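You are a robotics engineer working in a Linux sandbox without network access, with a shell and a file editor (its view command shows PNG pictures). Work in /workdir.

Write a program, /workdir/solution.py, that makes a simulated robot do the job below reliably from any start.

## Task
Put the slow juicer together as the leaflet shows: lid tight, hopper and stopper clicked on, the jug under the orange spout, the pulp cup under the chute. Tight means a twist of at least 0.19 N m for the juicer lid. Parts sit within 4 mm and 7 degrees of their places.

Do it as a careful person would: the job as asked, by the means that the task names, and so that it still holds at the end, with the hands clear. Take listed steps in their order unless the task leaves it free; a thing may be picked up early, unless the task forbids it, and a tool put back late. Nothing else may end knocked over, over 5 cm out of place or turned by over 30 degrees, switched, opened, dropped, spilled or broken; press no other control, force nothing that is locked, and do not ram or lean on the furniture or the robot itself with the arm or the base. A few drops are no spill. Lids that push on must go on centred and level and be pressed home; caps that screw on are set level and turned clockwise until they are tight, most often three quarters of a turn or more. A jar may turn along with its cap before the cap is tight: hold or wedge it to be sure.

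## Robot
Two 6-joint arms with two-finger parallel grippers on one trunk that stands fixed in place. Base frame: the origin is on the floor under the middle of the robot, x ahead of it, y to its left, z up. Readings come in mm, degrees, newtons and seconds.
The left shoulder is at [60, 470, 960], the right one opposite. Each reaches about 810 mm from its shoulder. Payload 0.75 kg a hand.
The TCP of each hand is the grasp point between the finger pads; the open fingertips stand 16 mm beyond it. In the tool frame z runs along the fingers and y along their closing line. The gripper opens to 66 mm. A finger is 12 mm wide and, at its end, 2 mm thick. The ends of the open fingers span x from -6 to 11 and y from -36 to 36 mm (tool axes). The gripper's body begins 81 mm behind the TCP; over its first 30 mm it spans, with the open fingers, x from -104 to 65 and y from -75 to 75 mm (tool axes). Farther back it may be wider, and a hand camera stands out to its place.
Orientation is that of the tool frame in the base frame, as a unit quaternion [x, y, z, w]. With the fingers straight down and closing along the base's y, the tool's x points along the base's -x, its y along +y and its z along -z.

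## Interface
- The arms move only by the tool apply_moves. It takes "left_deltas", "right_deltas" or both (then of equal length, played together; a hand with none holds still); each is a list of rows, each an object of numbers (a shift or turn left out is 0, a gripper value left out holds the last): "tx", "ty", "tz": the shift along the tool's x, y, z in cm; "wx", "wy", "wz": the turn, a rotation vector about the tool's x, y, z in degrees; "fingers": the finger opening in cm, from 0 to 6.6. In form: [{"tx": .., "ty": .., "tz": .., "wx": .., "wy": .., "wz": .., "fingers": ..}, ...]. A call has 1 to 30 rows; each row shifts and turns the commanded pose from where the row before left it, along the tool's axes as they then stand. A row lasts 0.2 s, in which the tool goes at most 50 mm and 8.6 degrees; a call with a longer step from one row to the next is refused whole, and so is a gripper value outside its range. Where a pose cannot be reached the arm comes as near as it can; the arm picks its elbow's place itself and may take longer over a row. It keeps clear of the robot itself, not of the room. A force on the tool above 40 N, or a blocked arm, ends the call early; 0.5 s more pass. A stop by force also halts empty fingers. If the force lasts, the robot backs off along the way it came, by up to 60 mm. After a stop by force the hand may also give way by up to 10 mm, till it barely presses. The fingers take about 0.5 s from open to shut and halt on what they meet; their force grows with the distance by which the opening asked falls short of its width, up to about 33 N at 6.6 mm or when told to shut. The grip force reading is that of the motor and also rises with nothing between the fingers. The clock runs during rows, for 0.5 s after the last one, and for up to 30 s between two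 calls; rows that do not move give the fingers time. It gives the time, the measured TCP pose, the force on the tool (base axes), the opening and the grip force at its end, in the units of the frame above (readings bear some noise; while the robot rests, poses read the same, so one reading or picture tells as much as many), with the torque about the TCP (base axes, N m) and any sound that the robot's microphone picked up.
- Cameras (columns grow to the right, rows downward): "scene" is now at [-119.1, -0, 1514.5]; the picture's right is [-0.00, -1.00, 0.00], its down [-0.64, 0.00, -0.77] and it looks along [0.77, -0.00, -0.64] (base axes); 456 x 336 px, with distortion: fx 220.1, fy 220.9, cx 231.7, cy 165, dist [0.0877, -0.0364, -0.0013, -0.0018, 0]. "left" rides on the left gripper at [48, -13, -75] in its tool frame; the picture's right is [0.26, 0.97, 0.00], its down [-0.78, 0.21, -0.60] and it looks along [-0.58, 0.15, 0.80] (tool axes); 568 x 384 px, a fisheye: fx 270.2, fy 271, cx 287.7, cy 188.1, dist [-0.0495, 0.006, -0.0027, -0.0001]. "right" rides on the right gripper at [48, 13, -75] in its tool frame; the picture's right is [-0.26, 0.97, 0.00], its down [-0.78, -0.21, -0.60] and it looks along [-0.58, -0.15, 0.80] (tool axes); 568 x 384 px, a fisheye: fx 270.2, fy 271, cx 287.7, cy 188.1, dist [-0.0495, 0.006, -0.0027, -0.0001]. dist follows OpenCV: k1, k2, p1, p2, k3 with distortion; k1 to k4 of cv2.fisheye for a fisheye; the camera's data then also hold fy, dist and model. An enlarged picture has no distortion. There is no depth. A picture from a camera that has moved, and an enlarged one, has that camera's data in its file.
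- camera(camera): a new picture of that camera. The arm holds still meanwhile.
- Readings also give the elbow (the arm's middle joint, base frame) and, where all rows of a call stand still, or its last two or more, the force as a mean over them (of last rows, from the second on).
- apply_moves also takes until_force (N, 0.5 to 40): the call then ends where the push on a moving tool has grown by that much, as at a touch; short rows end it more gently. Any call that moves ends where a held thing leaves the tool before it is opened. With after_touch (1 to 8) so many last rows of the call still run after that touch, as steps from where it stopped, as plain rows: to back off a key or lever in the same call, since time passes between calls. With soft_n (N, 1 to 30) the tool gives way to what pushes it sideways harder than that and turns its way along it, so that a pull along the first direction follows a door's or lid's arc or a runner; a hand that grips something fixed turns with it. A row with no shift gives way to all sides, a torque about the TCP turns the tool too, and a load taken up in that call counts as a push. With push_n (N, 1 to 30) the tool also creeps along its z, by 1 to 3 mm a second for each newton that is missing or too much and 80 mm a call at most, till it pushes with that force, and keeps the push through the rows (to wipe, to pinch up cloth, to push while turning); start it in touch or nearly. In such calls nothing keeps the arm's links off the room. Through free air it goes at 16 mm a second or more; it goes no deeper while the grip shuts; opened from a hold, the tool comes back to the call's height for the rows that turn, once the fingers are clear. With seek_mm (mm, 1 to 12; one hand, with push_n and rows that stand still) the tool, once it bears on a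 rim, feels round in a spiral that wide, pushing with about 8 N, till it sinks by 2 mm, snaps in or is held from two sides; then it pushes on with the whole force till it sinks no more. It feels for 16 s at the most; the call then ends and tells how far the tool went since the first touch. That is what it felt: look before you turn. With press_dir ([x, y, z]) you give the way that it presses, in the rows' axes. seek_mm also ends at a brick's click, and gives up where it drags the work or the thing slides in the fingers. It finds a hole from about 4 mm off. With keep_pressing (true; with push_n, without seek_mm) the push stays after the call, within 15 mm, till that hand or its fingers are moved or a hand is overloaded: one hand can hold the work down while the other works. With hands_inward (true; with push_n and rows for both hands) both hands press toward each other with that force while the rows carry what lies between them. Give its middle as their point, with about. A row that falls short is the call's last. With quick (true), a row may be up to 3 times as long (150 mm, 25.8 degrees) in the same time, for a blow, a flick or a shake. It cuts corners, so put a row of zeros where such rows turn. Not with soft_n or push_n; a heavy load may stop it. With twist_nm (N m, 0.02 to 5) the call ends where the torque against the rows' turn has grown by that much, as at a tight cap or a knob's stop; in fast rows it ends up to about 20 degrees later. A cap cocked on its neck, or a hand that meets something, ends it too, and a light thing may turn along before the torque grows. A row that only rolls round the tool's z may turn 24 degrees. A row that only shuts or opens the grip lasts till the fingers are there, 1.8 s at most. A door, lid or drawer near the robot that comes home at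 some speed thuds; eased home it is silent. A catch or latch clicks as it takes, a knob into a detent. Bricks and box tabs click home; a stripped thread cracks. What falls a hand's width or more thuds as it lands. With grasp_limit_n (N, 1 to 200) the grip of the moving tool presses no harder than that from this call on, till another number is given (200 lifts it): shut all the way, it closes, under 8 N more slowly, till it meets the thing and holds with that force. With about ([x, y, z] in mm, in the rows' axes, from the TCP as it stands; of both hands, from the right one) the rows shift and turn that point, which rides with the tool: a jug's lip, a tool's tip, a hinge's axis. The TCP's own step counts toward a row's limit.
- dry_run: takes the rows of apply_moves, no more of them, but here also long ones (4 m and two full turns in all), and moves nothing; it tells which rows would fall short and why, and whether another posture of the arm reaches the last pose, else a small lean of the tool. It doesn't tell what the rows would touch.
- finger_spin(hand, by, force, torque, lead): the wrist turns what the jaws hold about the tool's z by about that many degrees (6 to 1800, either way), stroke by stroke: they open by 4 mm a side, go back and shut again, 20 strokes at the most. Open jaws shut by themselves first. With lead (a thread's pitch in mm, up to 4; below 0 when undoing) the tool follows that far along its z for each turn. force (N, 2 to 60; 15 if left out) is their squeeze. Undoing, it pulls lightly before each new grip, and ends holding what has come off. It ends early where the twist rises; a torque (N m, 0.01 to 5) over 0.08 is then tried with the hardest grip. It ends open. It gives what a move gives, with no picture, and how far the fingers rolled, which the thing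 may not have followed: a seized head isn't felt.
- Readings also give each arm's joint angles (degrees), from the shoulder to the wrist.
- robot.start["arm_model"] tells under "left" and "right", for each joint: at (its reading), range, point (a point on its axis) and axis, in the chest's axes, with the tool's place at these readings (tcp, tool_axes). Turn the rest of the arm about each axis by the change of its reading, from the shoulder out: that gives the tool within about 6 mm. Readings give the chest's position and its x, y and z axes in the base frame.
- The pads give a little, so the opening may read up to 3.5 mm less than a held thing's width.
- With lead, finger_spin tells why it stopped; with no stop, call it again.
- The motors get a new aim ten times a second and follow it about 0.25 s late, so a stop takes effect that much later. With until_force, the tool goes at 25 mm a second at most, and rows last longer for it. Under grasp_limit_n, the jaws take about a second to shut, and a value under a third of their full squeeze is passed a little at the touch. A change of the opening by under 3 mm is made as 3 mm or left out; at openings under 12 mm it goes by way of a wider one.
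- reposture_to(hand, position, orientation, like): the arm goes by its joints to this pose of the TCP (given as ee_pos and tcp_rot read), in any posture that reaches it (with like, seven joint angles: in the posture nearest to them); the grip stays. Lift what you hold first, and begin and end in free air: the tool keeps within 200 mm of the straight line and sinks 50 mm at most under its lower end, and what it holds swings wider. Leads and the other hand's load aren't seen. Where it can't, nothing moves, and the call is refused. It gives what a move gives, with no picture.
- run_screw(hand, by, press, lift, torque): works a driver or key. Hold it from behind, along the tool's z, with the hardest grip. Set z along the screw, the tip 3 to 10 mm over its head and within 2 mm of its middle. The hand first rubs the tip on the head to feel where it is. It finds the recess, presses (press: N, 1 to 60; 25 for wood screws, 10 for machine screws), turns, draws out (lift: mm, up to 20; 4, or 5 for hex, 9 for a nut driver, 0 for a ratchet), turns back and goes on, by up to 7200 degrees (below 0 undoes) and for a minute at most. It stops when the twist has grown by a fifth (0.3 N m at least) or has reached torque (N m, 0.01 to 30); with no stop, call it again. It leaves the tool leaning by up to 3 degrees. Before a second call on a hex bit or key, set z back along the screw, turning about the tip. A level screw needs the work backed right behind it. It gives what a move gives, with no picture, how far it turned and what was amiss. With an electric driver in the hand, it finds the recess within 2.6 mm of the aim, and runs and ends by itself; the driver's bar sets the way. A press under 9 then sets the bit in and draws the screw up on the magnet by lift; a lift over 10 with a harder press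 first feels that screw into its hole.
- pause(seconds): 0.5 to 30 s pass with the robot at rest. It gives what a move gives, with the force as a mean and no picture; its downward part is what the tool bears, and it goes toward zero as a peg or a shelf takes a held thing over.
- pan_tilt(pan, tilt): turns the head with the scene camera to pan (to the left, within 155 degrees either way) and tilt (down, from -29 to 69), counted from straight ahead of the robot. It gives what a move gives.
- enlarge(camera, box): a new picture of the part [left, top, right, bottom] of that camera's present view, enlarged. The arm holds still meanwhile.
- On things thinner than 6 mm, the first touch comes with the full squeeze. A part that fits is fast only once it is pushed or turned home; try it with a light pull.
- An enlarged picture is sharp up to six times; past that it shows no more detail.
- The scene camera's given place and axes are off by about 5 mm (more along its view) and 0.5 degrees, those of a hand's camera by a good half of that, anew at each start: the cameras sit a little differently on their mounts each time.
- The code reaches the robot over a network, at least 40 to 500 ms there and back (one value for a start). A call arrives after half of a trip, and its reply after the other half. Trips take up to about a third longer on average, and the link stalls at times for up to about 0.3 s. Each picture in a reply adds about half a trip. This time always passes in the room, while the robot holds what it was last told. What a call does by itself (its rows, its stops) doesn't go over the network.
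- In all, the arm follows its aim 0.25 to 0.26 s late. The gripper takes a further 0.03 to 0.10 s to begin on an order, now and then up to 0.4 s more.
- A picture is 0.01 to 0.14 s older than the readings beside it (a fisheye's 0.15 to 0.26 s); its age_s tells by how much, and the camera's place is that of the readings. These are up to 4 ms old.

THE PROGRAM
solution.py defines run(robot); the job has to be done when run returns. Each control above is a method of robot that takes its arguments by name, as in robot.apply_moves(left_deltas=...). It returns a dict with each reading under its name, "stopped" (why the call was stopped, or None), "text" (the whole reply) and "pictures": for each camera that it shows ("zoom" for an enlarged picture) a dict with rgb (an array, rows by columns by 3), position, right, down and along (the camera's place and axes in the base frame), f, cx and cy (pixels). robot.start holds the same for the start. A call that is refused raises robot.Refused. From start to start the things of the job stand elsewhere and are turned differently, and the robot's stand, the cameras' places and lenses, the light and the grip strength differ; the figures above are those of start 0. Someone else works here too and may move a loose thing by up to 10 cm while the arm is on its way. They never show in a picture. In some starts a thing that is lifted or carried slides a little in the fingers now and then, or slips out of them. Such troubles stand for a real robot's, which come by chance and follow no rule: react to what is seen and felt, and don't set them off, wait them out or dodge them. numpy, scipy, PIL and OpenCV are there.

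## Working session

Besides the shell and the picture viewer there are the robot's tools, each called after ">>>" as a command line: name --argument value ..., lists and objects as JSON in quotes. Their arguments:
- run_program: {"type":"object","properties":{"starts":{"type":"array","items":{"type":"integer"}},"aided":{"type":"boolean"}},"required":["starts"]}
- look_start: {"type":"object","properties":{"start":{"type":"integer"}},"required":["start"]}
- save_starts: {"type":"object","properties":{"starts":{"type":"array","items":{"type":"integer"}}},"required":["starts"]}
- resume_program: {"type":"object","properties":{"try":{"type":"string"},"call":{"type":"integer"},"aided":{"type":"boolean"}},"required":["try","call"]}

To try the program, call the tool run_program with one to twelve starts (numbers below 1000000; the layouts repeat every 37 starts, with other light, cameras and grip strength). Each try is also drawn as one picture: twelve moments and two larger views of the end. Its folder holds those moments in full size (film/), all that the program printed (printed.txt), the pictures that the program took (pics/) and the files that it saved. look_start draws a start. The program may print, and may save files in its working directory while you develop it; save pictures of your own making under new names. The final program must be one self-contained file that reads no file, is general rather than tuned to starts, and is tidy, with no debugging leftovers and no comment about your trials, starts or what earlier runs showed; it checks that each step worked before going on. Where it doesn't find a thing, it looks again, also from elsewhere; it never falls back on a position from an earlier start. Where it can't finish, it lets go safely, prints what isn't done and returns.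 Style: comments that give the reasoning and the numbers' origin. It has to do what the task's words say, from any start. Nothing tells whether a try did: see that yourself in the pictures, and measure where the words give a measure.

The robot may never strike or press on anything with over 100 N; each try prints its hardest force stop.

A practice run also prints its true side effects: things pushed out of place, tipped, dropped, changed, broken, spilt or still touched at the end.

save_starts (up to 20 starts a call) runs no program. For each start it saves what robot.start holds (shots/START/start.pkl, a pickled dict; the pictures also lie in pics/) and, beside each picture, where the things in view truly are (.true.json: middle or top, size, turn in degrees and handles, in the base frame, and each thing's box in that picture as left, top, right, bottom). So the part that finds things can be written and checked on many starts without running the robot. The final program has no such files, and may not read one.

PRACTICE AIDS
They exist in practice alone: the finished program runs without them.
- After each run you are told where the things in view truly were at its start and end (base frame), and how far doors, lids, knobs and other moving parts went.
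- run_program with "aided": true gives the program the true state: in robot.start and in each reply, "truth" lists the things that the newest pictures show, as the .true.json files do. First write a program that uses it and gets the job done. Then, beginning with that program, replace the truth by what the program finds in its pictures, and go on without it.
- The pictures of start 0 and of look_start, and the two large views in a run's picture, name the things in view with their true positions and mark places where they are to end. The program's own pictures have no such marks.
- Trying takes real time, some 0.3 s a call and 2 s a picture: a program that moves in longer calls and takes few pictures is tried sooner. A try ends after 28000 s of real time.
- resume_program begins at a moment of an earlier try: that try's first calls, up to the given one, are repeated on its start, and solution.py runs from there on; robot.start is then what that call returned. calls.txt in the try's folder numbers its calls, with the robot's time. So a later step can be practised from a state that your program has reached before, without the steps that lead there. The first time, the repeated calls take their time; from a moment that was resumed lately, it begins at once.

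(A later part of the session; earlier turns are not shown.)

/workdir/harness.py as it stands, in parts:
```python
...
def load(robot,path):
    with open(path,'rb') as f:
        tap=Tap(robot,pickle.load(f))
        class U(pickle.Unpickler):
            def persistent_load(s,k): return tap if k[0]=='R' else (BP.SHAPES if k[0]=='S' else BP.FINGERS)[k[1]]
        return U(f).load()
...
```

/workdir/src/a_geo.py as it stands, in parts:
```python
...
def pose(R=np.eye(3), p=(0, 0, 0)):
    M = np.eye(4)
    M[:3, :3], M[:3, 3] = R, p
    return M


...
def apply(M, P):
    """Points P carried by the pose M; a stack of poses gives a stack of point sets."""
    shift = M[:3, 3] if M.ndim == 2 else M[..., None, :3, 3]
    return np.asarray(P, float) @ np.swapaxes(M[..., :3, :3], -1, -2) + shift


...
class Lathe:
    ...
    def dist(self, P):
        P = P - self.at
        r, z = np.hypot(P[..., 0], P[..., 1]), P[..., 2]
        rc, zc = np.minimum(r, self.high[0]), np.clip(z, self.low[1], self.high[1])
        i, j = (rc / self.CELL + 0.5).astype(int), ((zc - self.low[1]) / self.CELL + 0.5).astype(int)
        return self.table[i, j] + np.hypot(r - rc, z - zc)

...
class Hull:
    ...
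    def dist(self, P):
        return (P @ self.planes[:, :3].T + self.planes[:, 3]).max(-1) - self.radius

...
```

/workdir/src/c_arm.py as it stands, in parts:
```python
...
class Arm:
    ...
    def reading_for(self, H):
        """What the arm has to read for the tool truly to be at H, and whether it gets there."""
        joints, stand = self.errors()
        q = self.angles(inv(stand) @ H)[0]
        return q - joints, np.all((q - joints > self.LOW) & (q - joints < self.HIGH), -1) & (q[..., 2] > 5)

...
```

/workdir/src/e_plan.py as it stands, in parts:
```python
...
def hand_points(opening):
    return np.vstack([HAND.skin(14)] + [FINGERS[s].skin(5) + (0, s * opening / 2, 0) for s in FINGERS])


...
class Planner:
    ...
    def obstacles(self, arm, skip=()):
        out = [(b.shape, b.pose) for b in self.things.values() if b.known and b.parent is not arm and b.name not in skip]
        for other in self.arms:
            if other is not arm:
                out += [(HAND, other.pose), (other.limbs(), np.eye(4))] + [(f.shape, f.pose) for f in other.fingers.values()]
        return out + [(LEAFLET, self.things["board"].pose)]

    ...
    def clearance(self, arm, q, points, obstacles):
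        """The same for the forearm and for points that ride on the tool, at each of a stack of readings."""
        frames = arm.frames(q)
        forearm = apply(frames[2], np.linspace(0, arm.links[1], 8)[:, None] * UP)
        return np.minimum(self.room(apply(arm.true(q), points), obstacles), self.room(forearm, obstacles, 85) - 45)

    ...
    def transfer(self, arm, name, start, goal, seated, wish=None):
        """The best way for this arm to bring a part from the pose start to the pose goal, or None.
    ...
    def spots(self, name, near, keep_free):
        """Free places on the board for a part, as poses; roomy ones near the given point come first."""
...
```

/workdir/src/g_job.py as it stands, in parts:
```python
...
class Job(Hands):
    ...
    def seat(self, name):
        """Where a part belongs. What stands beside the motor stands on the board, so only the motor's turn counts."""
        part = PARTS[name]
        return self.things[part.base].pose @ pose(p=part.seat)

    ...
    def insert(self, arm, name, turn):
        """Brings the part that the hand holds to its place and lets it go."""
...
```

```bash
cd /workdir; sed -n '15,400p' runs/032_start1/log.txt | cut -c1-190 | grep -v "plan stopper" | head -150
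```

```text
[  16] == FIT cup t 32.5 cpu 11 21:37:56
[  16]   plan cup left cost 0.1 turn -15 pad [30. 17. 88.] lean 20
[  17] pick left cup [31. 16. 98.] 
[  21]     look cup cup: est-true [-10.6   3.4   0.1] lean 0.4/0 yaw 0.0/0 foot 757.1/757.0 sup 0.81
[  24]     look cup cup: est-true [-10.9   3.3   0.4] lean 0.4/0 yaw -0.0/0 foot 757.4/757.0 sup 0.85
[  26]    held gap 2.8 grip 33.1 F [-1.4 -0.5  0.6] q [  -9.6   34.5   90.    17.8   74.1 -133.4]
[  29]    look cup cup: est-true [-10.8   3.3   0.7] lean 1.9/2 yaw 1.2/4 foot 797.7/796.0 sup 0.87
[  29] insert left cup -15 
[  33]    look cup off [ 3.1 -3.1 29.9] lean 0.4 yaw -15 sup 0.88/0.87 | true c-motor [  4. 107.] foot 787.0 tilt 0
[  33]  enter left   0 
[  37]     look cup off [2.3 0.1 7.1] lean 0.4 yaw -15 sup 0.88/0.86 | true c-motor [  2. 109.] foot 765.0 tilt 0
[  44]     look cup off [ 4.6 -3.4  6.7] lean 0.8 yaw -15 sup 0.86/0.86 | true c-motor [  4. 107.] foot 764.0 tilt 1
[  52]     look cup off [ 5.2 -2.8  5.6] lean 1.0 yaw -15 sup 0.87/0.86 | true c-motor [  5. 107.] foot 763.0 tilt 1
[  59]    lowered to -0.6 of -3.0 F [ 8. -6. 14.]
[  63]    look cup off [ 2.3 -0.6 -0.5] lean 0.3 yaw -15 sup 0.85/0.86 | true c-motor [  3. 109.] foot 757.0 tilt 1
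[  63]  let_go left 2 [0. 0. 1.] 
[  66]  verify left cup 
[  69]     look cup off [ 2.3 -0.7 -0.7] lean 0.1 yaw -15 sup 0.85/0.86 | true c-motor [  2. 109.] foot 757.0 tilt 0
[  69] == FIT jug t 117.8 cpu 24 21:39:41
[  69] shift sieve 
[  69]    plan sieve right cost 0.1 turn 0 pad [-26.  26.  26.] lean 10
[  72]  pick right sieve [-26.  27.  36.] 
[  76]      look jug jug: est-true [-8.7  0.4  0.1] lean 0.0/0 yaw -22.7/-23 foot 757.1/757.0 sup 0.54
[  79]      look jug jug: est-true [-8.7  0.5  0.1] lean 0.0/0 yaw -22.7/-23 foot 757.1/757.0 sup 0.62
[  82]     held gap 10.0 grip 33.1 F [-3.8 -6.4 -0.4] q [54.3 56.6 61.3 -3.2 49.5 12.4]
[  85]     look sieve sieve: est-true [-10.    0.9  -0.6] lean 1.3/1 yaw -1.8/173 foot 786.5/785.0 sup 0.95
[  85]  set_down right [ 426. -128.  757.] 
[  88]     look sieve sieve: est-true [-10.1   0.8   0. ] lean 0.2/0 yaw 0.3/176 foot 786.1/786.0 sup 0.96
[  93]     lowered to -0.3 of -2.5 F [0.5 1.6 6.4]
[  93]   let_go right 10 [0. 0. 1.] 
[  98]     look jug jug: est-true [-8.8  0.4  0.1] lean 0.1/0 yaw -22.8/-23 foot 757.1/757.0 sup 0.74
[  98]   plan jug right cost 0.1 turn 0 pad [ 10. -37.  80.] lean 10
[  98] pick right jug [ 10. -38.  90.] 
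[ 102]     look jug jug: est-true [-8.9  0.4  0. ] lean 0.1/0 yaw -22.8/-23 foot 757.0/757.0 sup 0.78
[ 105]     look jug jug: est-true [-8.9  0.4 -0. ] lean 0.1/0 yaw -22.8/-23 foot 757.0/757.0 sup 0.74
[ 109]    held gap 2.0 grip 33.4 F [-3.1 -1.2 -0.2] q [ 25.5  25.4 104.2  -6.3  38.6  39.2]
[ 112]    look jug jug: est-true [-8.5 -0.6 -0. ] lean 0.2/0 yaw -20.4/-21 foot 795.0/795.0 sup 0.68
[ 112] insert right jug 0 
[ 116]    look jug off [-1.1 -1.6 26. ] lean 0.9 yaw -0 sup 0.75/0.85 | true c-motor [ -17. -114.] foot 782.0 tilt 1
[ 116]  enter right   0 
[ 120]     look jug off [-0.2 -1.1  7. ] lean 0.1 yaw -0 sup 0.78/0.84 | true c-motor [ -17. -115.] foot 764.0 tilt 0
[ 127]     look jug off [1.6 2.7 8.1] lean 0.8 yaw 0 sup 0.77/0.85 | true c-motor [ -15. -111.] foot 764.0 tilt 1
[ 132]    lowered to -0.4 of -3.0 F [-0.4 -1.3  9.3]
[ 136]    look jug off [1.5 1.5 0.2] lean 0.1 yaw 0 sup 0.78/0.84 | true c-motor [ -15. -112.] foot 757.0 tilt 0
[ 136]  let_go right 2.2 [0. 0. 1.] 
[ 139]  verify right jug 
[ 142]     look jug off [ 1.4  1.8 -0. ] lean 0.1 yaw 0 sup 0.80/0.84 | true c-motor [ -15. -112.] foot 757.0 tilt 0
[ 142] == FIT sieve t 241.2 cpu 39 21:41:52
[ 142]   plan sieve right cost 0.5 turn 0 pad [ 32. -19.  26.] lean 20
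[ 142] pick right sieve [ 32. -20.  36.] 
[ 146]     look sieve sieve: est-true [-10.9   0.8  -0.3] lean 0.2/0 yaw -0.1/176 foot 756.7/757.0 sup 0.95
[ 149]     look sieve sieve: est-true [-10.9   0.7  -0.3] lean 0.2/0 yaw -0.1/176 foot 756.7/757.0 sup 0.94
[ 153]    held gap 9.8 grip 32.7 F [-2.2 -0.7 -0.4] q [ 35.9  46.6  82.5  14.7  31.9 -33.4]
[ 156]    look sieve sieve: est-true [-10.5   1.4  -0.2] lean 1.8/2 yaw 2.6/179 foot 792.9/791.0 sup 0.95
[ 156] insert right sieve 0 
[ 160]    look sieve off [-2.4  3.3 49.1] lean 0.2 yaw 0 sup 0.91/0.78 | true c-motor [  -2. -109.] foot 877.0 tilt 0
[ 160]  enter right   21 
[ 164]     look sieve off [ 0.9 -0.1 30.1] lean 0.2 yaw -0 sup 0.94/0.75 | true c-motor [   2. -112.] foot 858.0 tilt 0
[ 169]     look sieve off [ 1.   1.9 30. ] lean 0.7 yaw 0 sup 0.94/0.75 | true c-motor [   2. -110.] foot 858.0 tilt 1
[ 179]    lowered to -0.2 of -3.0 F [-10.2 -10.5   2.3]
[ 183]    look sieve off [0.6 0.8 0.5] lean 0.4 yaw -0 sup 0.95/0.80 | true c-motor [   1. -111.] foot 829.0 tilt 0
[ 183]  let_go right 10 [0. 0. 1.] 
[ 186]  verify right sieve 
[ 189]     look sieve off [0.3 0.4 0.4] lean 0.3 yaw -0 sup 0.95/0.84 | true c-motor [   1. -111.] foot 829.0 tilt 0
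[ 189] == FIT bowl t 310.1 cpu 52 21:43:12
[ 189]   plan bowl left cost 0.3 turn 0 pad [15. 56. 69.] lean 30
[ 191] pick left bowl [12. 57. 79.] 
[ 195]     look bowl bowl: est-true [-10.1   2.4   0.2] lean 0.1/0 yaw 0.2/0 foot 757.2/757.0 sup 0.73
[ 198]     look bowl bowl: est-true [-10.1   2.4   0.2] lean 0.1/0 yaw 0.2/0 foot 757.2/757.0 sup 0.71
[ 202]    held gap 3.6 grip 32.8 F [ 1.4 -0.2 -0.4] q [-30.   60.1  50.7  13.7  45.1 -19.2]
[ 205]    look bowl bowl: est-true [-10.2   3.    0.4] lean 2.4/2 yaw -2.7/-3 foot 781.7/776.0 sup 0.71
[ 205] insert left bowl 0 
[ 209]    look bowl off [-2.5  0.9 63.7] lean 0.7 yaw -0 sup 0.68/0.76 | true c-motor [-2. -6.] foot 944.0 tilt 1
[ 209]  enter left   38 
[ 213]     look bowl off [ 0.  -0.7 46.4] lean 0.2 yaw -0 sup 0.67/0.72 | true c-motor [ 0. -7.] foot 928.0 tilt 0
[ 226]    lowered to 8.5 of -3.0 F [-0.3  0.4  3.6]
[ 230]     GONE [('hopper', np.float32(0.11))]
[ 231]     refind hopper True
[ 231]    look bowl off [-3.2  3.1  0.5] lean 0.8 yaw -1 sup 0.34/0.57 | true c-motor [ 0. -7.] foot 888.0 tilt 1
[ 231]  enter left   38 
[ 235]     look bowl off [ 1.1 -1.7 52. ] lean 1.2 yaw 0 sup 0.67/0.74 | true c-motor [ 1. -8.] foot 932.0 tilt 1
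[ 243]     look bowl off [ 0.6  0.3 48.6] lean 0.5 yaw 0 sup 0.67/0.73 | true c-motor [ 0. -6.] foot 930.0 tilt 0
[ 255]    lowered to -0.3 of -3.0 F [-1.5 -1.   8.6]
[ 259]    look bowl off [ 0.5 -0.4  0.1] lean 0.1 yaw -0 sup 0.78/0.63 | true c-motor [ 0. -7.] foot 882.0 tilt 0
[ 259]  let_go left 3.7 [0. 0. 1.] 
[ 262]  verify left bowl 
[ 265]     look bowl off [ 0.5 -0.4 -0. ] lean 0.1 yaw -0 sup 0.77/0.67 | true c-motor [ 0. -7.] foot 882.0 tilt 0
[ 265] == FIT stopper t 433.6 cpu 76 21:45:21
[ 265] shift stopper [right] 
[ 265]  !! Trouble('there is no way to move the stopper')
[ 265] recover 
[ 265]  let_go left 14.4 [0. 0. 1.] 
[ 268] == FIT stopper t 442.8 cpu 76 21:45:25
[ 268] shift stopper [right] 
[ 268]  !! Trouble('there is no way to move the stopper')
[ 268] recover 
[ 268]  let_go left 25.6 [0. 0. 1.] 
[ 271] == FIT stopper t 448.8 cpu 76 21:45:28
[ 271] shift stopper [right] 
[ 271]  !! Trouble('there is no way to move the stopper')
[ 271] recover 
[ 271]  let_go left 36.4 [0. 0. 1.] 
[ 274] == FIT stopper t 455.0 cpu 77 21:45:31
[ 274] shift stopper [right] 
[ 274]  !! Trouble('there is no way to move the stopper')
[ 274] recover 
[ 274]  let_go left 47.6 [0. 0. 1.] 
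[ 277] == FIT stopper t 461.1 cpu 77 21:45:34
[ 277] shift stopper [right] 
[ 277]  !! Trouble('there is no way to move the stopper')
[ 277] recover 
[ 277]  let_go left 58.4 [0. 0. 1.] 
[ 280] == FIT cage t 467.4 cpu 77 21:45:36
[ 280]   plan cage left cost 0.1 turn 180 pad [-26. -46.  58.] lean 20
[ 280] pick left cage [-25. -46.  68.] 
[ 284]     look cage cage: est-true [-10.5   2.8   0.1] lean 0.2/0 yaw -179.4/0 foot 757.1/757.0 sup 0.85
[ 287]     look cage cage: est-true [-10.5   2.8   0.1] lean 0.2/0 yaw -179.4/0 foot 757.1/757.0 sup 0.86
[ 290]    held gap 2.6 grip 32.7 F [ 4.4 -0.8 -0.4] q [-9.2 56.4 56.7 -6.7 52.8 28.3]
[ 293]    look cage cage: est-true [-10.7   2.2   0.2] lean 1.5/1 yaw -177.1/2 foot 794.2/792.0 sup 0.85
[ 293] insert left cage 180 
[ 297]    look cage off [-0.7 -0.1 98.1] lean 0.2 yaw -180 sup 0.78/0.76 | true c-motor [0. 0.] foot 988.0 tilt 0
[ 297]  enter left   70 
[ 301]     look cage off [ 1.   1.4 80.1] lean 0.3 yaw -180 sup 0.80/0.79 | true c-motor [1. 1.] foot 970.0 tilt 0
[ 314]    lowered to 22.5 of 21 F [ 1.4 -2.3  3.5]
[ 318]    look cage off [ 0.9  0.1 22.2] lean 0.4 yaw -180 sup 0.68/0.78 | true c-motor [1. 0.] foot 912.0 tilt 0
[ 318]  let_go left 4.5 [0. 0. 1.] 
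[ 321]  verify left cage 
[ 324]     look cage off [ 0.5  0.1 -0.1] lean 0.0 yaw -179 sup 0.65/0.76 | true c-motor [1. 0.] foot 890.0 tilt 0
[ 324] == FIT strainer t 531.4 cpu 89 21:46:38
[ 324]   plan strainer left cost 0.1 turn -45 pad [-25. -43.  66.] lean 10
[ 324] pick left strainer [-25. -44.  76.] 
[ 328]     look strainer strainer: est-true [-10.6   3.3  -0.1] lean 0.0/0 yaw 0.2/0 foot 756.9/757.0 sup 0.88
[ 331]     look strainer strainer: est-true [-10.6   3.2  -0.1] lean 0.0/0 yaw 0.2/0 foot 756.9/757.0 sup 0.87
[ 333]    held gap 8.4 grip 33.2 F [-1.8 -0.2 -0.3] q [-5.7 50.2 64.7 -2.6 60.6 29.6]
[ 336]    look strainer strainer: est-true [-10.3   3.4   0.3] lean 4.9/5 yaw 3.0/4 foot 789.4/782.0 sup 0.84
[ 336] insert left strainer -45 
[ 340]    look strainer off [-1.9  2.2 99.6] lean 0.2 yaw -45 sup 0.90/0.74 | true c-motor [-1.  2.] foot 989.0 tilt 0
[ 340]  enter left   70 
[ 344]     look strainer off [ 2.   2.2 78.8] lean 0.1 yaw -45 sup 0.89/0.78 | true c-motor [2. 2.] foot 969.0 tilt 0
[ 361]    lowered to 12.7 of 12 F [-0.8  0.2 -0.1]
[ 365]    look strainer off [-0.1 -1.2 12.2] lean 0.8 yaw -45 sup 0.83/0.83 | true c-motor [ 1. -1.] foot 902.0 tilt 1
[ 365]  let_go left 8.7 [0. 0. 1.] 
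[ 368]  verify left strainer 
[ 371]     look strainer off [ 0.2 -1.2 -0.2] lean 0.2 yaw -45 sup 0.78/0.79 | true c-motor [ 1. -2.] foot 890.0 tilt 0
[ 371] == FIT auger t 599.8 cpu 98 21:47:38
[ 371]   plan auger left cost 0.0 turn 315 pad [ 0.  0. 68.] lean 20
[ 371] pick left auger [-2.  0. 78.] 
[ 375]     look auger auger: est-true [-11.    3.2   0.6] lean 0.2/0 yaw 0.0/122 foot 757.1/757.0 sup 0.74
[ 378]     look auger auger: est-true [-10.9   3.3   0.6] lean 0.2/0 yaw 0.1/122 foot 757.1/757.0 sup 0.71
[ 380]    held gap 16.0 grip 33.3 F [ 0.4  1.3 -0.2] q [  1.7  29.7 103.4   0.5  31.3   6.4]
```

View /workdir/runs/032_start1/film.png

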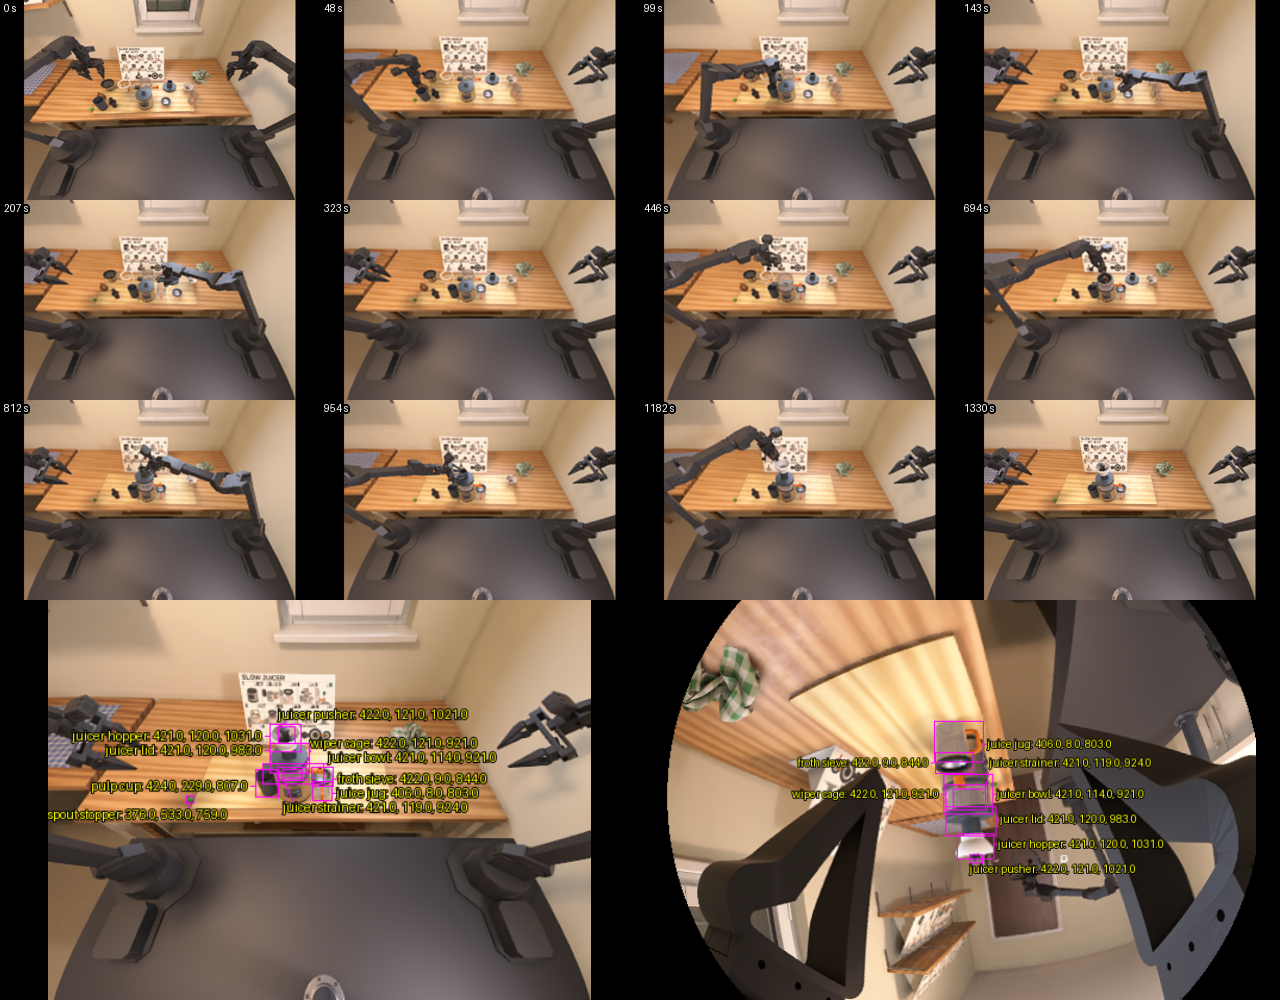

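```bash
cd /workdir; sed -n '15,900p' runs/032_start1/log.txt | cut -c1-170 | grep -v "plan stopper" | tail -n +151; grep -c "plan stopper" runs/032_start1/log.txt;  grep "plan stopper" runs/032_start1/log.txt | cut -c8- | sort | uniq -c | head
```

```text
[ 383]    look auger auger: est-true [-9.6  4.2  0.7] lean 1.7/0 yaw 0.3/122 foot 797.2/797.0 sup 0.77
[ 383] insert left auger 315 
[ 387]    look auger off [-2.   2.4 93.2] lean 0.9 yaw -45 sup 0.56/0.79 | true c-motor [-2.  2.] foot 984.0 tilt 2
[ 387]  enter left   68 
[ 391]     look auger off [ 1.3  0.4 73.9] lean 0.2 yaw -45 sup 0.66/0.81 | true c-motor [1. 0.] foot 965.0 tilt 1
[ 398]     look auger off [-0.5  1.6 74.6] lean 0.4 yaw -45 sup 0.65/0.80 | true c-motor [-1.  1.] foot 966.0 tilt 2
[ 405]     look auger off [ 2.1  2.4 76.1] lean 0.7 yaw -45 sup 0.64/0.79 | true c-motor [1. 1.] foot 967.0 tilt 1
[ 419]    lowered to 21.0 of -3.0 F [ 4.6 -3.8  9.9]
[ 422]    lowered to 10.6 of -3.0 F [ 2.6 -2.  11.2]
[ 425]    lowered to 2.7 of -3.0 F [-0.3  0.   8. ]
[ 429]    look auger off [ 1.1 -0.9  2.5] lean 0.3 yaw -55 sup 0.80/0.82 | true c-motor [ 1. -1.] foot 894.0 tilt 2
[ 429]  let_go left 16.7 [0. 0. 1.] 
[ 432]  verify left auger 
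[ 435]     look auger off [ 1.  -1.1 -0.5] lean 1.2 yaw -55 sup 0.80/0.81 | true c-motor [0. 0.] foot 892.0 tilt 0
[ 435] == FIT lid t 694.3 cpu 113 21:49:15
[ 435]   plan lid None
[ 435] shift lid [left,right] 
[ 435]    plan lid left cost 13.7 turn 15 pad [ 0.  0. 50.] lean 50
[ 435]    plan lid right cost 2.0 turn -15 pad [-0.  0. 50.] lean 40
[ 435]    plan lid left cost 6.8 turn 15 pad [-0.  0. 50.] lean 40
[ 435]    plan lid right cost 5.5 turn -15 pad [ 0.  0. 50.] lean 50
[ 435]    plan lid None
[ 435]    plan lid None
[ 435]    plan lid None
[ 435]    plan lid None
[ 435]    plan lid None
[ 435]    plan lid None
[ 435]    plan lid None
[ 435]    plan lid left cost 1.2 turn 15 pad [-0.  0. 50.] lean 40
[ 435]    plan lid None
[ 435]    plan lid None
[ 435]    plan lid None
[ 435]    plan lid left cost 0.0 turn -15 pad [-0.  0. 50.] lean 20
[ 435]    plan lid None
[ 435]    plan lid left cost 3.1 turn 15 pad [ 0.  0. 50.] lean 50
[ 435]    plan lid right cost 0.8 turn 45 pad [ 0.  0. 50.] lean 30
[ 437]  pick right lid [-2. -2. 60.] 
[ 441]      look lid lid: est-true [-9.8  1.5  0. ] lean 0.1/0 yaw -0.1/0 foot 757.0/757.0 sup 0.90
[ 444]      look lid lid: est-true [-9.9  1.5  0.1] lean 0.0/0 yaw -0.1/0 foot 757.1/757.0 sup 0.88
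[ 446]     held gap 49.2 grip 32.7 F [-12.   -8.4   0.3] q [ 33.3  63.3  47.5   8.2  38.4 -15.4]
[ 449]     look lid lid: est-true [-9.4  1.2  0.5] lean 1.4/1 yaw -0.2/0 foot 786.5/784.0 sup 0.83
[ 449]  set_down right [ 398. -156.  756.] 
[ 452]     look lid lid: est-true [-10.    1.2   0.5] lean 0.8/1 yaw 44.8/45 foot 790.5/789.0 sup 0.83
[ 455]     lowered to -0.1 of -2.5 F [-7.5 -6.5  6.8]
[ 455]   let_go right 48.5 [0. 0. 1.] 
[ 460]     look lid lid: est-true [-10.    1.1  -0.1] lean 0.2/0 yaw 45.0/45 foot 756.9/757.0 sup 0.82
[ 460]   plan lid right cost 2.4 turn -45 pad [ 0.  0. 50.] lean 50
[ 460] pick right lid [ 2. -6. 58.] 
[ 464]     look lid lid: est-true [-10.    1.3   0.1] lean 0.2/0 yaw 45.0/45 foot 757.1/757.0 sup 0.81
[ 467]     look lid lid: est-true [-10.    1.3   0.1] lean 0.2/0 yaw 45.0/45 foot 757.1/757.0 sup 0.83
[ 470]    held gap 48.8 grip 32.5 F [-2.7 -0.4 -0.3] q [  26.3   63.7   56.7   39.2   90.4 -132.9]
[ 473]    look lid lid: est-true [-10.5   0.4   0.6] lean 0.0/0 yaw 44.8/45 foot 794.6/794.0 sup 0.78
[ 473] insert right lid -45 
[ 478]    look lid off [-5.4  0.6 35.8] lean 1.0 yaw -45 sup 0.86/0.88 | true c-motor [-4.  0.] foot 980.0 tilt 1
[ 478]  enter right   14 
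[ 482]     look lid off [-0.  -0.6 19.6] lean 0.7 yaw -45 sup 0.86/0.89 | true c-motor [ 1. -1.] foot 965.0 tilt 1
[ 489]     look lid off [ 0.8  0.  20.1] lean 0.2 yaw -45 sup 0.86/0.88 | true c-motor [ 1. -1.] foot 966.0 tilt 0
[ 496]    lowered to 6.2 of 4 F [11.3 19.3  2.3]
[ 500]    look lid off [-0.4  0.2  7.3] lean 0.1 yaw -45 sup 0.87/0.85 | true c-motor [ 0. -1.] foot 953.0 tilt 0
[ 500]  let_go right 48.5 [0. 0. 1.] 
[ 503]  verify right lid 
[ 506]     look lid off [-0.7 -0.1  7.2] lean 0.1 yaw -45 sup 0.84/0.87 | true c-motor [0. 0.] foot 953.0 tilt 0
[ 506] tighten 
[ 513]    look lid off [-0.6 -0.1  7.1] lean 0.1 yaw -45 sup 0.80/0.82 | true c-motor [0. 0.] foot 953.0 tilt 0
[ 517]    look lid off [-0.5 -0.1  7.1] lean 0.1 yaw -45 sup 0.82/0.83 | true c-motor [0. 0.] foot 953.0 tilt 0
[ 520]     turn 15 None [ 0.28  0.03 -0.47  0.24  0.01  0.16] [-0.07, 0.01, 0.3]
[ 521]     turn 30 None [-0.42 -0.32  0.36  0.07 -0.05  0.06] [-0.08, -0.02, 0.27]
[ 522]     turn 45 None [-0.42 -0.32  0.91 -0.05 -0.06  0.37] [0.01, -0.01, 0.24]
[ 523]     turn 60 None [-0.37 -0.29  1.29  0.2  -0.2   0.05] [-0.1, 0.0, 0.3]
[ 524]     turn 75 None [-0.99 -0.18  1.01  0.22 -0.23 -0.5 ] [-0.08, -0.08, 0.33]
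[ 531]    look lid off [-0.1 -0.2  5.1] lean 0.2 yaw -45 sup 0.82/0.88 | true c-motor [0. 0.] foot 951.0 tilt 0
[ 534]     turn 90 None [-0.09  0.41  0.89 -0.27  0.04  0.55] [0.04, -0.15, 0.34]
[ 535]     turn 105 None [ 0.06 -0.19  1.59  0.08  0.11  0.2 ] [-0.03, -0.2, 0.3]
[ 536]     turn 120 None [ 0.09  0.06  2.43  0.4  -0.05  0.16] [-0.04, -0.23, 0.32]
[ 537]     turn 135 None [ 0.13 -0.03  2.75  0.32 -0.06 -0.03] [-0.06, -0.01, 0.3]
[ 538]     turn 150 None [-0.33  0.49  2.55  0.14 -0.08 -0.12] [-0.17, -0.02, 0.32]
[ 545]    look lid off [ 0.1 -0.2  2.8] lean 0.2 yaw -45 sup 0.81/0.91 | true c-motor [0. 0.] foot 949.0 tilt 0
[ 548]     turn 165 None [ 0.16 -0.05  0.25  0.19 -0.13  0.28] [0.05, -0.09, 0.48]
[ 549]     turn 180 None [ 0.25 -0.43  0.86  0.22 -0.17 -0.09] [0.06, -0.16, 0.31]
[ 550]     turn 195 None [-0.01 -0.64  1.6  -0.07 -0.23 -0.1 ] [0.23, -0.14, 0.26]
[ 551]     turn 210 None [-0.31 -0.66  2.02  0.02 -0.27 -0.07] [0.03, -0.05, 0.33]
[ 552]     turn 225 None [-0.9  -0.09  1.91 -0.04 -0.33 -0.39] [-0.2, -0.15, 0.31]
[ 559]    look lid off [ 0.2 -0.3  1. ] lean 0.2 yaw -45 sup 0.82/0.90 | true c-motor [0. 0.] foot 947.0 tilt 0
[ 562]     turn 240 None [ 0.04  1.03 -1.45  0.27  0.06  0.11] [0.02, -0.07, 0.32]
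[ 563]     turn 255 None [ 0.25  0.67 -0.57  0.03 -0.11  0.19] [-0.08, -0.15, 0.31]
[ 564]     turn 270 None [ 0.77  2.22  0.17  0.17 -0.48 -0.11] [-0.06, -0.17, 0.64]
[ 565]     turn 285 None [ 0.43  1.26  0.43  0.1  -0.65  0.05] [-0.08, -0.11, 0.59]
[ 566]     turn 300 None [ 1.71  3.03  0.72  0.03 -0.57  0.49] [-0.13, -0.08, 0.4]
[ 573]    look lid off [ 0.1 -0.2 -0.4] lean 0.1 yaw -45 sup 0.81/0.89 | true c-motor [0. 0.] foot 946.0 tilt 0
[ 576]     >> apply_moves stopped in row 8 (left hand): the torque grew by the amount asked; the commanded pose is now the measured one ['stopped in row 8 (left hand): th
[ 576]     turn 315 stopped in row 8 (left hand): the torque grew by the amount asked; the commanded pose is now the measured one [ 0.56  0.09  0.76  0.09 -0.47 -1.02] [-
[ 582]    look lid off [ 0.1 -0.2 -0.4] lean 0.1 yaw -45 sup 0.83/0.88 | true c-motor [0. 0.] foot 946.0 tilt 0
[ 585]     turn 330 None [ 0.2   0.79 -1.5   0.39 -0.56 -0.31] [0.1, -0.16, 0.77]
[ 586]     turn 345 None [ 0.36 -0.47 -0.35  0.12 -0.07  0.07] [-0.09, -0.04, 0.35]
[ 587]     turn 360 None [-0.21 -1.7   0.35  0.36 -0.42 -0.48] [0.1, -0.26, 0.66]
[ 588]     turn 375 None [-0.61 -1.61  0.89  0.11 -0.76 -0.43] [-0.11, -0.1, 0.62]
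[ 589]     turn 390 None [-3.04 -2.74  0.62  0.06 -0.17 -0.91] [-0.21, -0.13, 0.44]
[ 596]    look lid off [ 0.  -0.1 -0.4] lean 0.1 yaw -45 sup 0.84/0.89 | true c-motor [0. 0.] foot 946.0 tilt 0
[ 599]     >> apply_moves stopped in row 8 (left hand): the torque grew by the amount asked; the commanded pose is now the measured one ['stopped in row 8 (left hand): th
[ 599]     turn 405 stopped in row 8 (left hand): the torque grew by the amount asked; the commanded pose is now the measured one [ 0.68  0.2  -0.12  0.13 -0.5  -0.16] [-
[ 603]  verify left lid 
[ 606]     look lid off [-0.1 -0.2 -0.1] lean 0.0 yaw -45 sup 0.81/0.89 | true c-motor [0. 0.] foot 946.0 tilt 0
[ 606] == FIT hopper t 1054.0 cpu 163 21:56:01
[ 606]   plan hopper right cost 3.2 turn -195 pad [-44. -12.  44.] lean 50
[ 607] pick right hopper [-46.  -6.  52.] 
[ 612]     look hopper hopper: est-true [-9.7  1.3 -0. ] lean 0.1/0 yaw 0.1/-126 foot 757.0/757.0 sup 0.80
[ 615]     look hopper hopper: est-true [-9.7  1.3 -0. ] lean 0.2/0 yaw 0.1/-126 foot 757.0/757.0 sup 0.80
[ 617]    held gap 2.0 grip 32.9 F [-1.5 -1.8 -0.3] q [ 40.5  67.2  50.6 -44.2  87.6 129.3]
[ 620]    look hopper hopper: est-true [-9.7  1.2  0.3] lean 1.0/1 yaw 4.6/-121 foot 793.3/792.0 sup 0.86
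[ 620] insert right hopper -195 
[ 625]    look hopper off [-2.5 -2.9 42. ] lean 0.7 yaw 166 sup 0.78/0.83 | true c-motor [-4.  0.] foot 1047.0 tilt 1
[ 625]  enter right   14 
[ 629]     look hopper off [-1.1  1.1 18.2] lean 0.4 yaw 165 sup 0.79/0.86 | true c-motor [0. 2.] foot 1023.0 tilt 1
[ 636]     look hopper off [-0.2 -0.  18.6] lean 0.7 yaw 165 sup 0.80/0.85 | true c-motor [0. 0.] foot 1024.0 tilt 1
[ 643]    lowered to 0.1 of -2 F [ 9.9 21.2  6.4]
[ 647]    look hopper off [-0.2  1.   2.3] lean 0.2 yaw 165 sup 0.81/0.84 | true c-motor [0. 1.] foot 1008.0 tilt 0
[ 647]  let_go right 3.3 [0. 0. 1.] 
[ 649]   !! Trouble('the right hand cannot reach')
[ 649] recover 
[ 649]  let_go right 14.0 [0. 0. 1.] 
[ 651]   !! Trouble('the right hand cannot reach')
[ 651] == FIT hopper t 1139.5 cpu 175 21:57:29
[ 651]   plan hopper left cost 0.2 turn -195 pad [ 12. -44.  44.] lean 30
[ 654] pick left hopper [ 15. -43.  54.] 
[ 658]     look hopper off [-3.5  0.9  8.7] lean 2.0 yaw 165 sup 0.34/0.74 | true c-motor [0. 0.] foot 1007.0 tilt 0
[ 661]     look hopper off [-3.4  1.2  8.3] lean 2.2 yaw 165 sup 0.34/0.74 | true c-motor [0. 0.] foot 1007.0 tilt 0
[ 664]    held gap 3.2 grip 33.3 F [-0.7  0.9 -1. ] q [-37.9  22.9  67.2  -0.2  65.4  13.3]
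[ 667]    look hopper off [-1.3  0.6 43.2] lean 2.2 yaw 165 sup 0.70/0.86 | true c-motor [0. 2.] foot 1046.0 tilt 2
[ 667] insert left hopper -195 
[ 671]    look hopper off [-0.2 -0.  40.8] lean 0.1 yaw 165 sup 0.75/0.80 | true c-motor [0. 0.] foot 1047.0 tilt 0
[ 671]  enter left   14 
[ 675]     look hopper off [ 0.7  0.7 21. ] lean 0.3 yaw 165 sup 0.75/0.82 | true c-motor [1. 0.] foot 1026.0 tilt 0
[ 682]     look hopper off [-1.1  0.2 20.8] lean 0.2 yaw 165 sup 0.75/0.82 | true c-motor [-1.  1.] foot 1026.0 tilt 0
[ 686]    lowered to 1.2 of -2 F [ 9.9 -8.8  5.8]
[ 690]    look hopper off [0.4 0.5 1.2] lean 0.4 yaw 165 sup 0.79/0.77 | true c-motor [1. 0.] foot 1007.0 tilt 0
[ 690]  let_go left 3.3 [0. 0. 1.] 
[ 693]  verify left hopper 
[ 696]     look hopper off [0.2 0.6 0.9] lean 0.1 yaw 165 sup 0.76/0.77 | true c-motor [0. 0.] foot 1007.0 tilt 0
[ 696] click left hopper 
[ 701]    look hopper off [0.2 0.5 1. ] lean 0.1 yaw 165 sup 0.77/0.77 | true c-motor [0. 0.] foot 1007.0 tilt 0
[ 701]  enter left   1 
[ 705]     look hopper off [0.2 0.5 1. ] lean 0.1 yaw 165 sup 0.79/0.77 | true c-motor [0. 0.] foot 1007.0 tilt 0
[ 712]     look hopper off [0.2 0.5 1. ] lean 0.1 yaw 165 sup 0.81/0.77 | true c-motor [0. 0.] foot 1007.0 tilt 0
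[ 720]     >> apply_moves None ['heard: snap']
[ 721]  verify left hopper 
[ 724]     look hopper off [ 0.1  0.2 -0.2] lean 0.1 yaw 165 sup 0.78/0.80 | true c-motor [0. 0.] foot 1006.0 tilt 0
[ 724] == FIT pusher t 1252.5 cpu 199 21:59:25
[ 724]   plan pusher left cost 0.7 turn -135 pad [ 0.  0. 92.] lean 30
[ 724] pick left pusher [ -2.   2. 102.] 
[ 728]     look pusher pusher: est-true [-10.4   2.6  -0.1] lean 0.3/0 yaw 0.2/163 foot 756.4/757.0 sup 0.83
[ 731]     look pusher pusher: est-true [-10.5   2.6  -0. ] lean 0.3/0 yaw 0.2/163 foot 756.5/757.0 sup 0.82
[ 735]    held gap 25.6 grip 32.9 F [-0.8 -1.1 -0.5] q [ -7.6  16.2 122.  -44.7  28.9  80.7]
[ 738]    look pusher pusher: est-true [-10.6   2.7   0. ] lean 0.4/0 yaw 0.2/162 foot 797.5/798.0 sup 0.84
[ 738] insert left pusher -135 
[ 742]    look pusher off [-0.4 -1.1 75.1] lean 1.2 yaw -136 sup 0.82/0.81 | true c-motor [ 2. -1.] foot 1046.0 tilt 1
[ 742]  enter left   52 
[ 746]     look pusher off [ 0.7 -1.7 57.1] lean 0.2 yaw -135 sup 0.80/0.81 | true c-motor [2. 1.] foot 1028.0 tilt 0
[ 758]    lowered to -0.3 of -3.0 F [ 5.5 -4.3 13.8]
[ 762]    look pusher off [ 0.2 -1.2 -0.9] lean 0.4 yaw -134 sup 0.78/0.83 | true c-motor [1. 1.] foot 971.0 tilt 0
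[ 762]  let_go left 29.8 [0. 0. 1.] 
[ 765]  verify left pusher 
[ 768]     look pusher off [ 0.6 -1.5 -1. ] lean 0.2 yaw -134 sup 0.78/0.84 | true c-motor [1. 1.] foot 971.0 tilt 0
[ 768] survey 
[ 778]    board: est-true [-11.1   1.8  -0.3] lean 0.1/0 yaw 0.1/0 foot 744.7/745.0 sup 0.79
[ 778]    motor: est-true [-10.4   1.6   0.8] lean 0.2/0 yaw -0.1/0 foot 757.8/757.0 sup 0.87
[ 778]    cup: est-true [-11.2   1.9   0.8] lean 0.3/0 yaw -14.4/-13 foot 757.8/757.0 sup 0.92
[ 778]    jug: est-true [-10.4   1.5   0.4] lean 0.2/0 yaw -0.0/0 foot 757.5/757.0 sup 0.80
[ 778]    sieve: est-true [-10.2   1.    0.2] lean 0.2/0 yaw -0.3/176 foot 829.2/829.0 sup 0.94
[ 778]    bowl: est-true [-10.5   1.4   0.9] lean 0.0/0 yaw -2.8/-3 foot 882.9/882.0 sup 0.87
[ 778]    stopper: est-true [-11.3   3.1  -0.1] lean 0.2/0 yaw -0.0/118 foot 744.9/745.0 sup 0.80
[ 778]    cage: est-true [-10.7   0.7   0.8] lean 0.1/0 yaw 177.8/-3 foot 890.8/890.0 sup 0.21
[ 778]    strainer: est-true [-10.3   1.3   0.6] lean 0.1/0 yaw -48.0/-46 foot 890.6/890.0 sup 0.67
[ 778]    auger: est-true [-10.    1.1   1.2] lean 0.4/0 yaw -58.2/65 foot 892.7/892.0 sup 0.60
[ 778]    lid: est-true [-10.2   1.2   0.7] lean 0.1/0 yaw -48.2/53 foot 946.7/946.0 sup 0.84
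[ 778]    hopper: est-true [-10.1   1.1   0.6] lean 0.2/0 yaw 117.2/-12 foot 1006.6/1006.0 sup 0.76
[ 778]    pusher: est-true [-10.4   1.3   0.2] lean 0.2/0 yaw -16.5/145 foot 970.7/971.0 sup 0.78
[ 778] END t 1327.4 cpu 212 22:01:07
155
    150    plan stopper None
      5   plan stopper None
```

```bash
cd /workdir; ls runs/032_start1/ck_* | tr '\n' ' '; cat > off.py <<'E'
"offline: load a checkpoint without a robot"
from trace_job import *
class Dummy:
    start={}; Refused=RuntimeError
def ck(path): return load(Dummy(),path)
E
cat > tmp/t.py <<'E'
import sys; sys.path.insert(0,'/workdir')
from off import *
J=ck('runs/032_start1/ck_0265_stopper.pkl')
P=J.planner; arm=J.arms[1]; name='stopper'; part=PARTS[name]
holds,awk=P.holds(part); seat=J.seat(name)
print('left q',J.arms[0].q, J.arms[0].pose[:3,3])
for v in range(10,17):
    q,fine=arm.reading_for(seat@holds[v]); 
    print(v,[ (int(TURNS[k]),round(float(P.clearance(arm,q[k:k+1],hand_points(34),P.obstacles(arm,[name]))[0]))) for k in np.nonzero(fine)[0]][:12], SHAPES[name].dist(apply(holds[v,0],hand_points(48))).min().round(1))
E
python3 tmp/t.py; python3 -c "
import numpy as np
np.set_printoptions(precision=2,suppress=True,linewidth=200)
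d=np.loadtxt('runs/032_start1/sends.txt'); d=d[(d[:,0]>=213)&(d[:,0]<=228)]
print(np.c_[d[:,0],d[:,3],d[:,10:16],d[:,10:16]-d[:,4:10],d[:,16:19]])"
```

```text
runs/032_start1/ck_0016_cup.pkl runs/032_start1/ck_0069_jug.pkl runs/032_start1/ck_0142_sieve.pkl runs/032_start1/ck_0189_bowl.pkl runs/032_start1/ck_0265_stopper.pkl runs/032_start1/ck_0268_stopper.pkl runs/032_start1/ck_0271_stopper.pkl runs/032_start1/ck_0274_stopper.pkl runs/032_start1/ck_0277_stopper.pkl runs/032_start1/ck_0280_cage.pkl runs/032_start1/ck_0324_strainer.pkl runs/032_start1/ck_0371_auger.pkl runs/032_start1/ck_0435_lid.pkl runs/032_start1/ck_0606_hopper.pkl runs/032_start1/ck_0651_hopper.pkl runs/032_start1/ck_0724_pusher.pkl left q [-43.37  20.27  83.04  19.75  54.82 -37.11] [ 424.09  177.8  1008.14]
10 [] 12.3
11 [(15, 3), (30, 5), (45, 7), (60, 7), (75, 7), (90, 7)] 12.3
12 [(0, 4), (15, 6), (30, 7), (45, 7), (60, 7), (75, 7), (90, 7), (105, 7), (120, 7), (345, -1)] 12.2
13 [(0, 4), (15, 6), (30, 6), (45, 6), (60, 6), (75, 6), (90, 6), (105, 6), (120, 6), (345, -2)] 12.1
14 [(0, 5), (15, 6), (30, 6), (45, 6), (60, 6), (75, 6), (90, 6), (105, 6), (120, 6), (345, -2)] 12.1
15 [(0, 6), (15, 6), (30, 6), (45, 6), (75, 6), (90, 6), (105, 6), (120, 6), (345, -2)] 12.1
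16 [(0, 6), (15, 6), (30, 6), (45, 6), (75, 6), (90, 6), (105, 6), (120, 6), (345, -1)] 12.2
[[214.     5.   -43.49  20.54  82.82  19.41  55.7  -36.55  -0.17   1.3   -0.23   0.37   0.6    0.13   2.1   -0.2   -4.  ]
 [215.     5.   -43.4   20.59  82.76  18.91  55.44 -36.25  -0.08   1.35  -0.28  -0.08   0.42   0.43   3.1   -4.1   -1.6 ]
 [216.     5.   -43.39  20.54  82.88  19.42  55.37 -36.75  -0.07   1.3   -0.17   0.42   0.35  -0.2    2.7   -2.6   -3.6 ]
 [217.     5.   -43.37  20.52  82.88  19.32  55.38 -36.75  -0.05   1.28  -0.17   0.33   0.36  -0.11   1.8   -1.8   -2.8 ]
 [218.     6.   -43.42  21.47  82.98  19.41  55.26 -36.75  -0.1   -0.05  -0.07   0.41   0.24  -0.11   0.5   -0.7    0.9 ]
 [219.     3.   -43.39  20.98  84.77  19.82  53.45 -37.15  -0.07   2.1   -0.35   0.1    0.75   0.38   9.4   -9.3   -2.  ]
 [220.     2.   -43.41  21.02  85.32  19.91  52.5  -37.35  -0.09   0.05  -0.39  -0.04   0.61   0.52   1.3   -1.2    2.5 ]
 [221.     3.   -43.41  21.38  85.81  20.21  51.68 -37.65  -0.09   0.16  -0.45   0.03   0.55   0.55   1.7   -0.8    2.1 ]
 [222.     3.   -43.4   21.38  86.52  20.41  50.98 -37.95  -0.08  -0.09  -0.28  -0.     0.62   0.59   0.9   -0.3    2.2 ]
 [223.     3.   -43.35  21.79  86.94  20.52  50.2  -38.25  -0.03   0.05  -0.39  -0.13   0.6    0.63   0.4   -1.4    2.5 ]
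 [224.     3.   -43.36  21.98  87.5   20.82  49.47 -38.65  -0.04  -0.04  -0.34  -0.08   0.63   0.58   0.7   -0.9    1.2 ]
 [225.     3.   -43.39  22.11  88.19  21.12  48.79 -39.15  -0.07  -0.2   -0.16  -0.05   0.7    0.44   1.5   -1.6    1.8 ]
 [226.     3.   -43.41  22.34  88.27  21.81  47.76 -39.75  -0.09  -0.27  -0.07   0.37   0.44   0.21  -0.3    0.4    3.6 ]
 [227.     1.   -43.47  22.4   88.29  21.82  47.79 -39.75  -0.19   1.46  -0.26   0.28   0.47  -0.06   5.5   -5.6   -2.6 ]]
```

View /workdir/runs/032_start1/v0230.jpg

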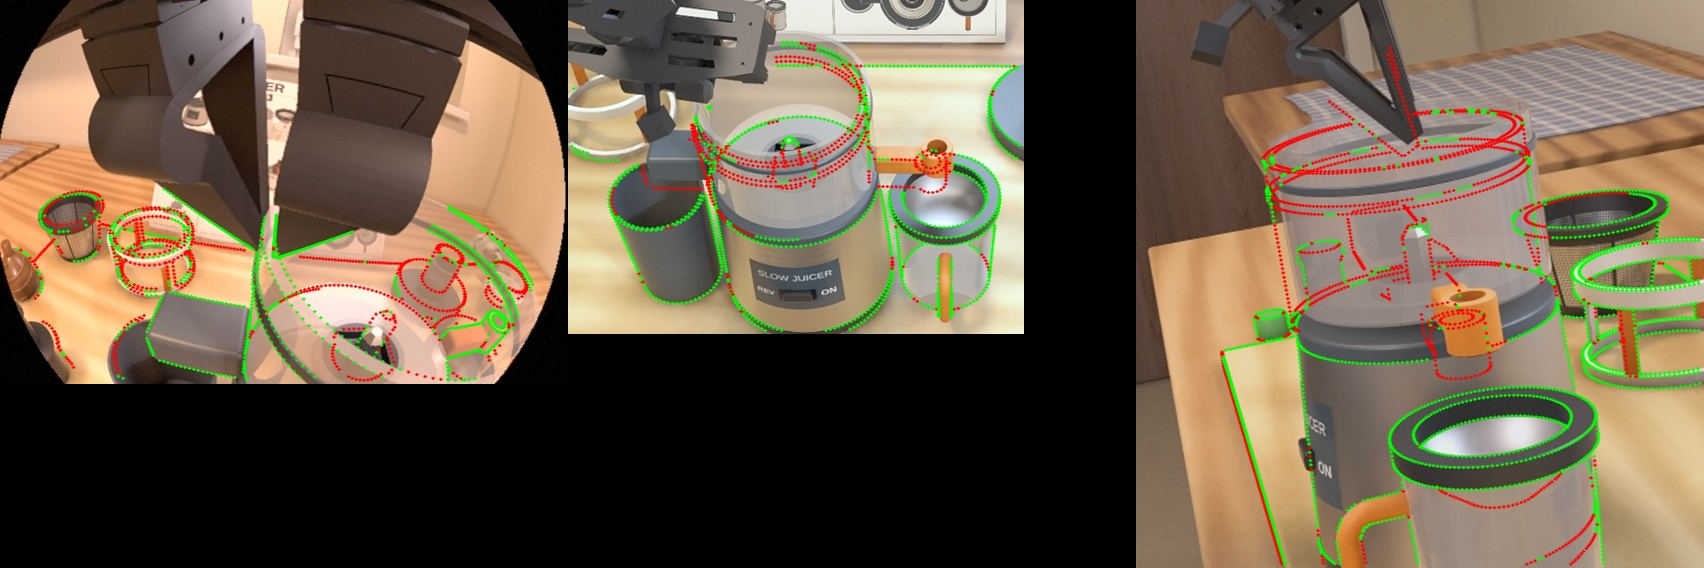

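```bash
cd /workdir; cat > tmp/t.py <<'E'
import sys; sys.path.insert(0,'/workdir')
from off import *
J=ck('runs/032_start1/ck_0265_stopper.pkl')
P=J.planner; arm=J.arms[1]; name='stopper'; part=PARTS[name]; body=J.things[name]
for home in (0,1):
  if home: J.arms[0].q=J.home(J.arms[0])
  near=(body.pose[:3, 3] + J.seat(name)[:3, 3]) / 2
  sp=P.spots(name,near,[]); print(len(sp),near)
  for s in sp[:60:6]:
    a=P.transfer(arm,name,s,J.seat(name),True); b=P.transfer(J.arms[0],name,body.pose,s,False)
    print(s[:3,3].round(),a and round(a.cost,1),b and round(b.cost,1))
E
python3 tmp/t.py
```

```text
199 [387.25 276.13 818.93]
[344. 292. 757.] None 0.5
[344. 317. 757.] None 0.5
[494. 292. 757.] None 0.4
[495. 242. 757.] None 0.2
[494. 342. 757.] None 0.3
[469. 267. 757.] None 1.2
[344. 342. 757.] None 0.5
[545. 142. 757.] None 1.0
[494. 417. 757.] None 0.2
[595. 192. 757.] None 0.9
199 [387.25 276.13 818.93]
[344. 292. 757.] None 0.5
[344. 317. 757.] None 0.5
[494. 292. 757.] None 0.4
[495. 242. 757.] None 0.2
[494. 342. 757.] None 0.3
[469. 267. 757.] None 1.2
[344. 342. 757.] None 0.5
[545. 142. 757.] None 1.0
[494. 417. 757.] None 0.2
[595. 192. 757.] None 0.9
```

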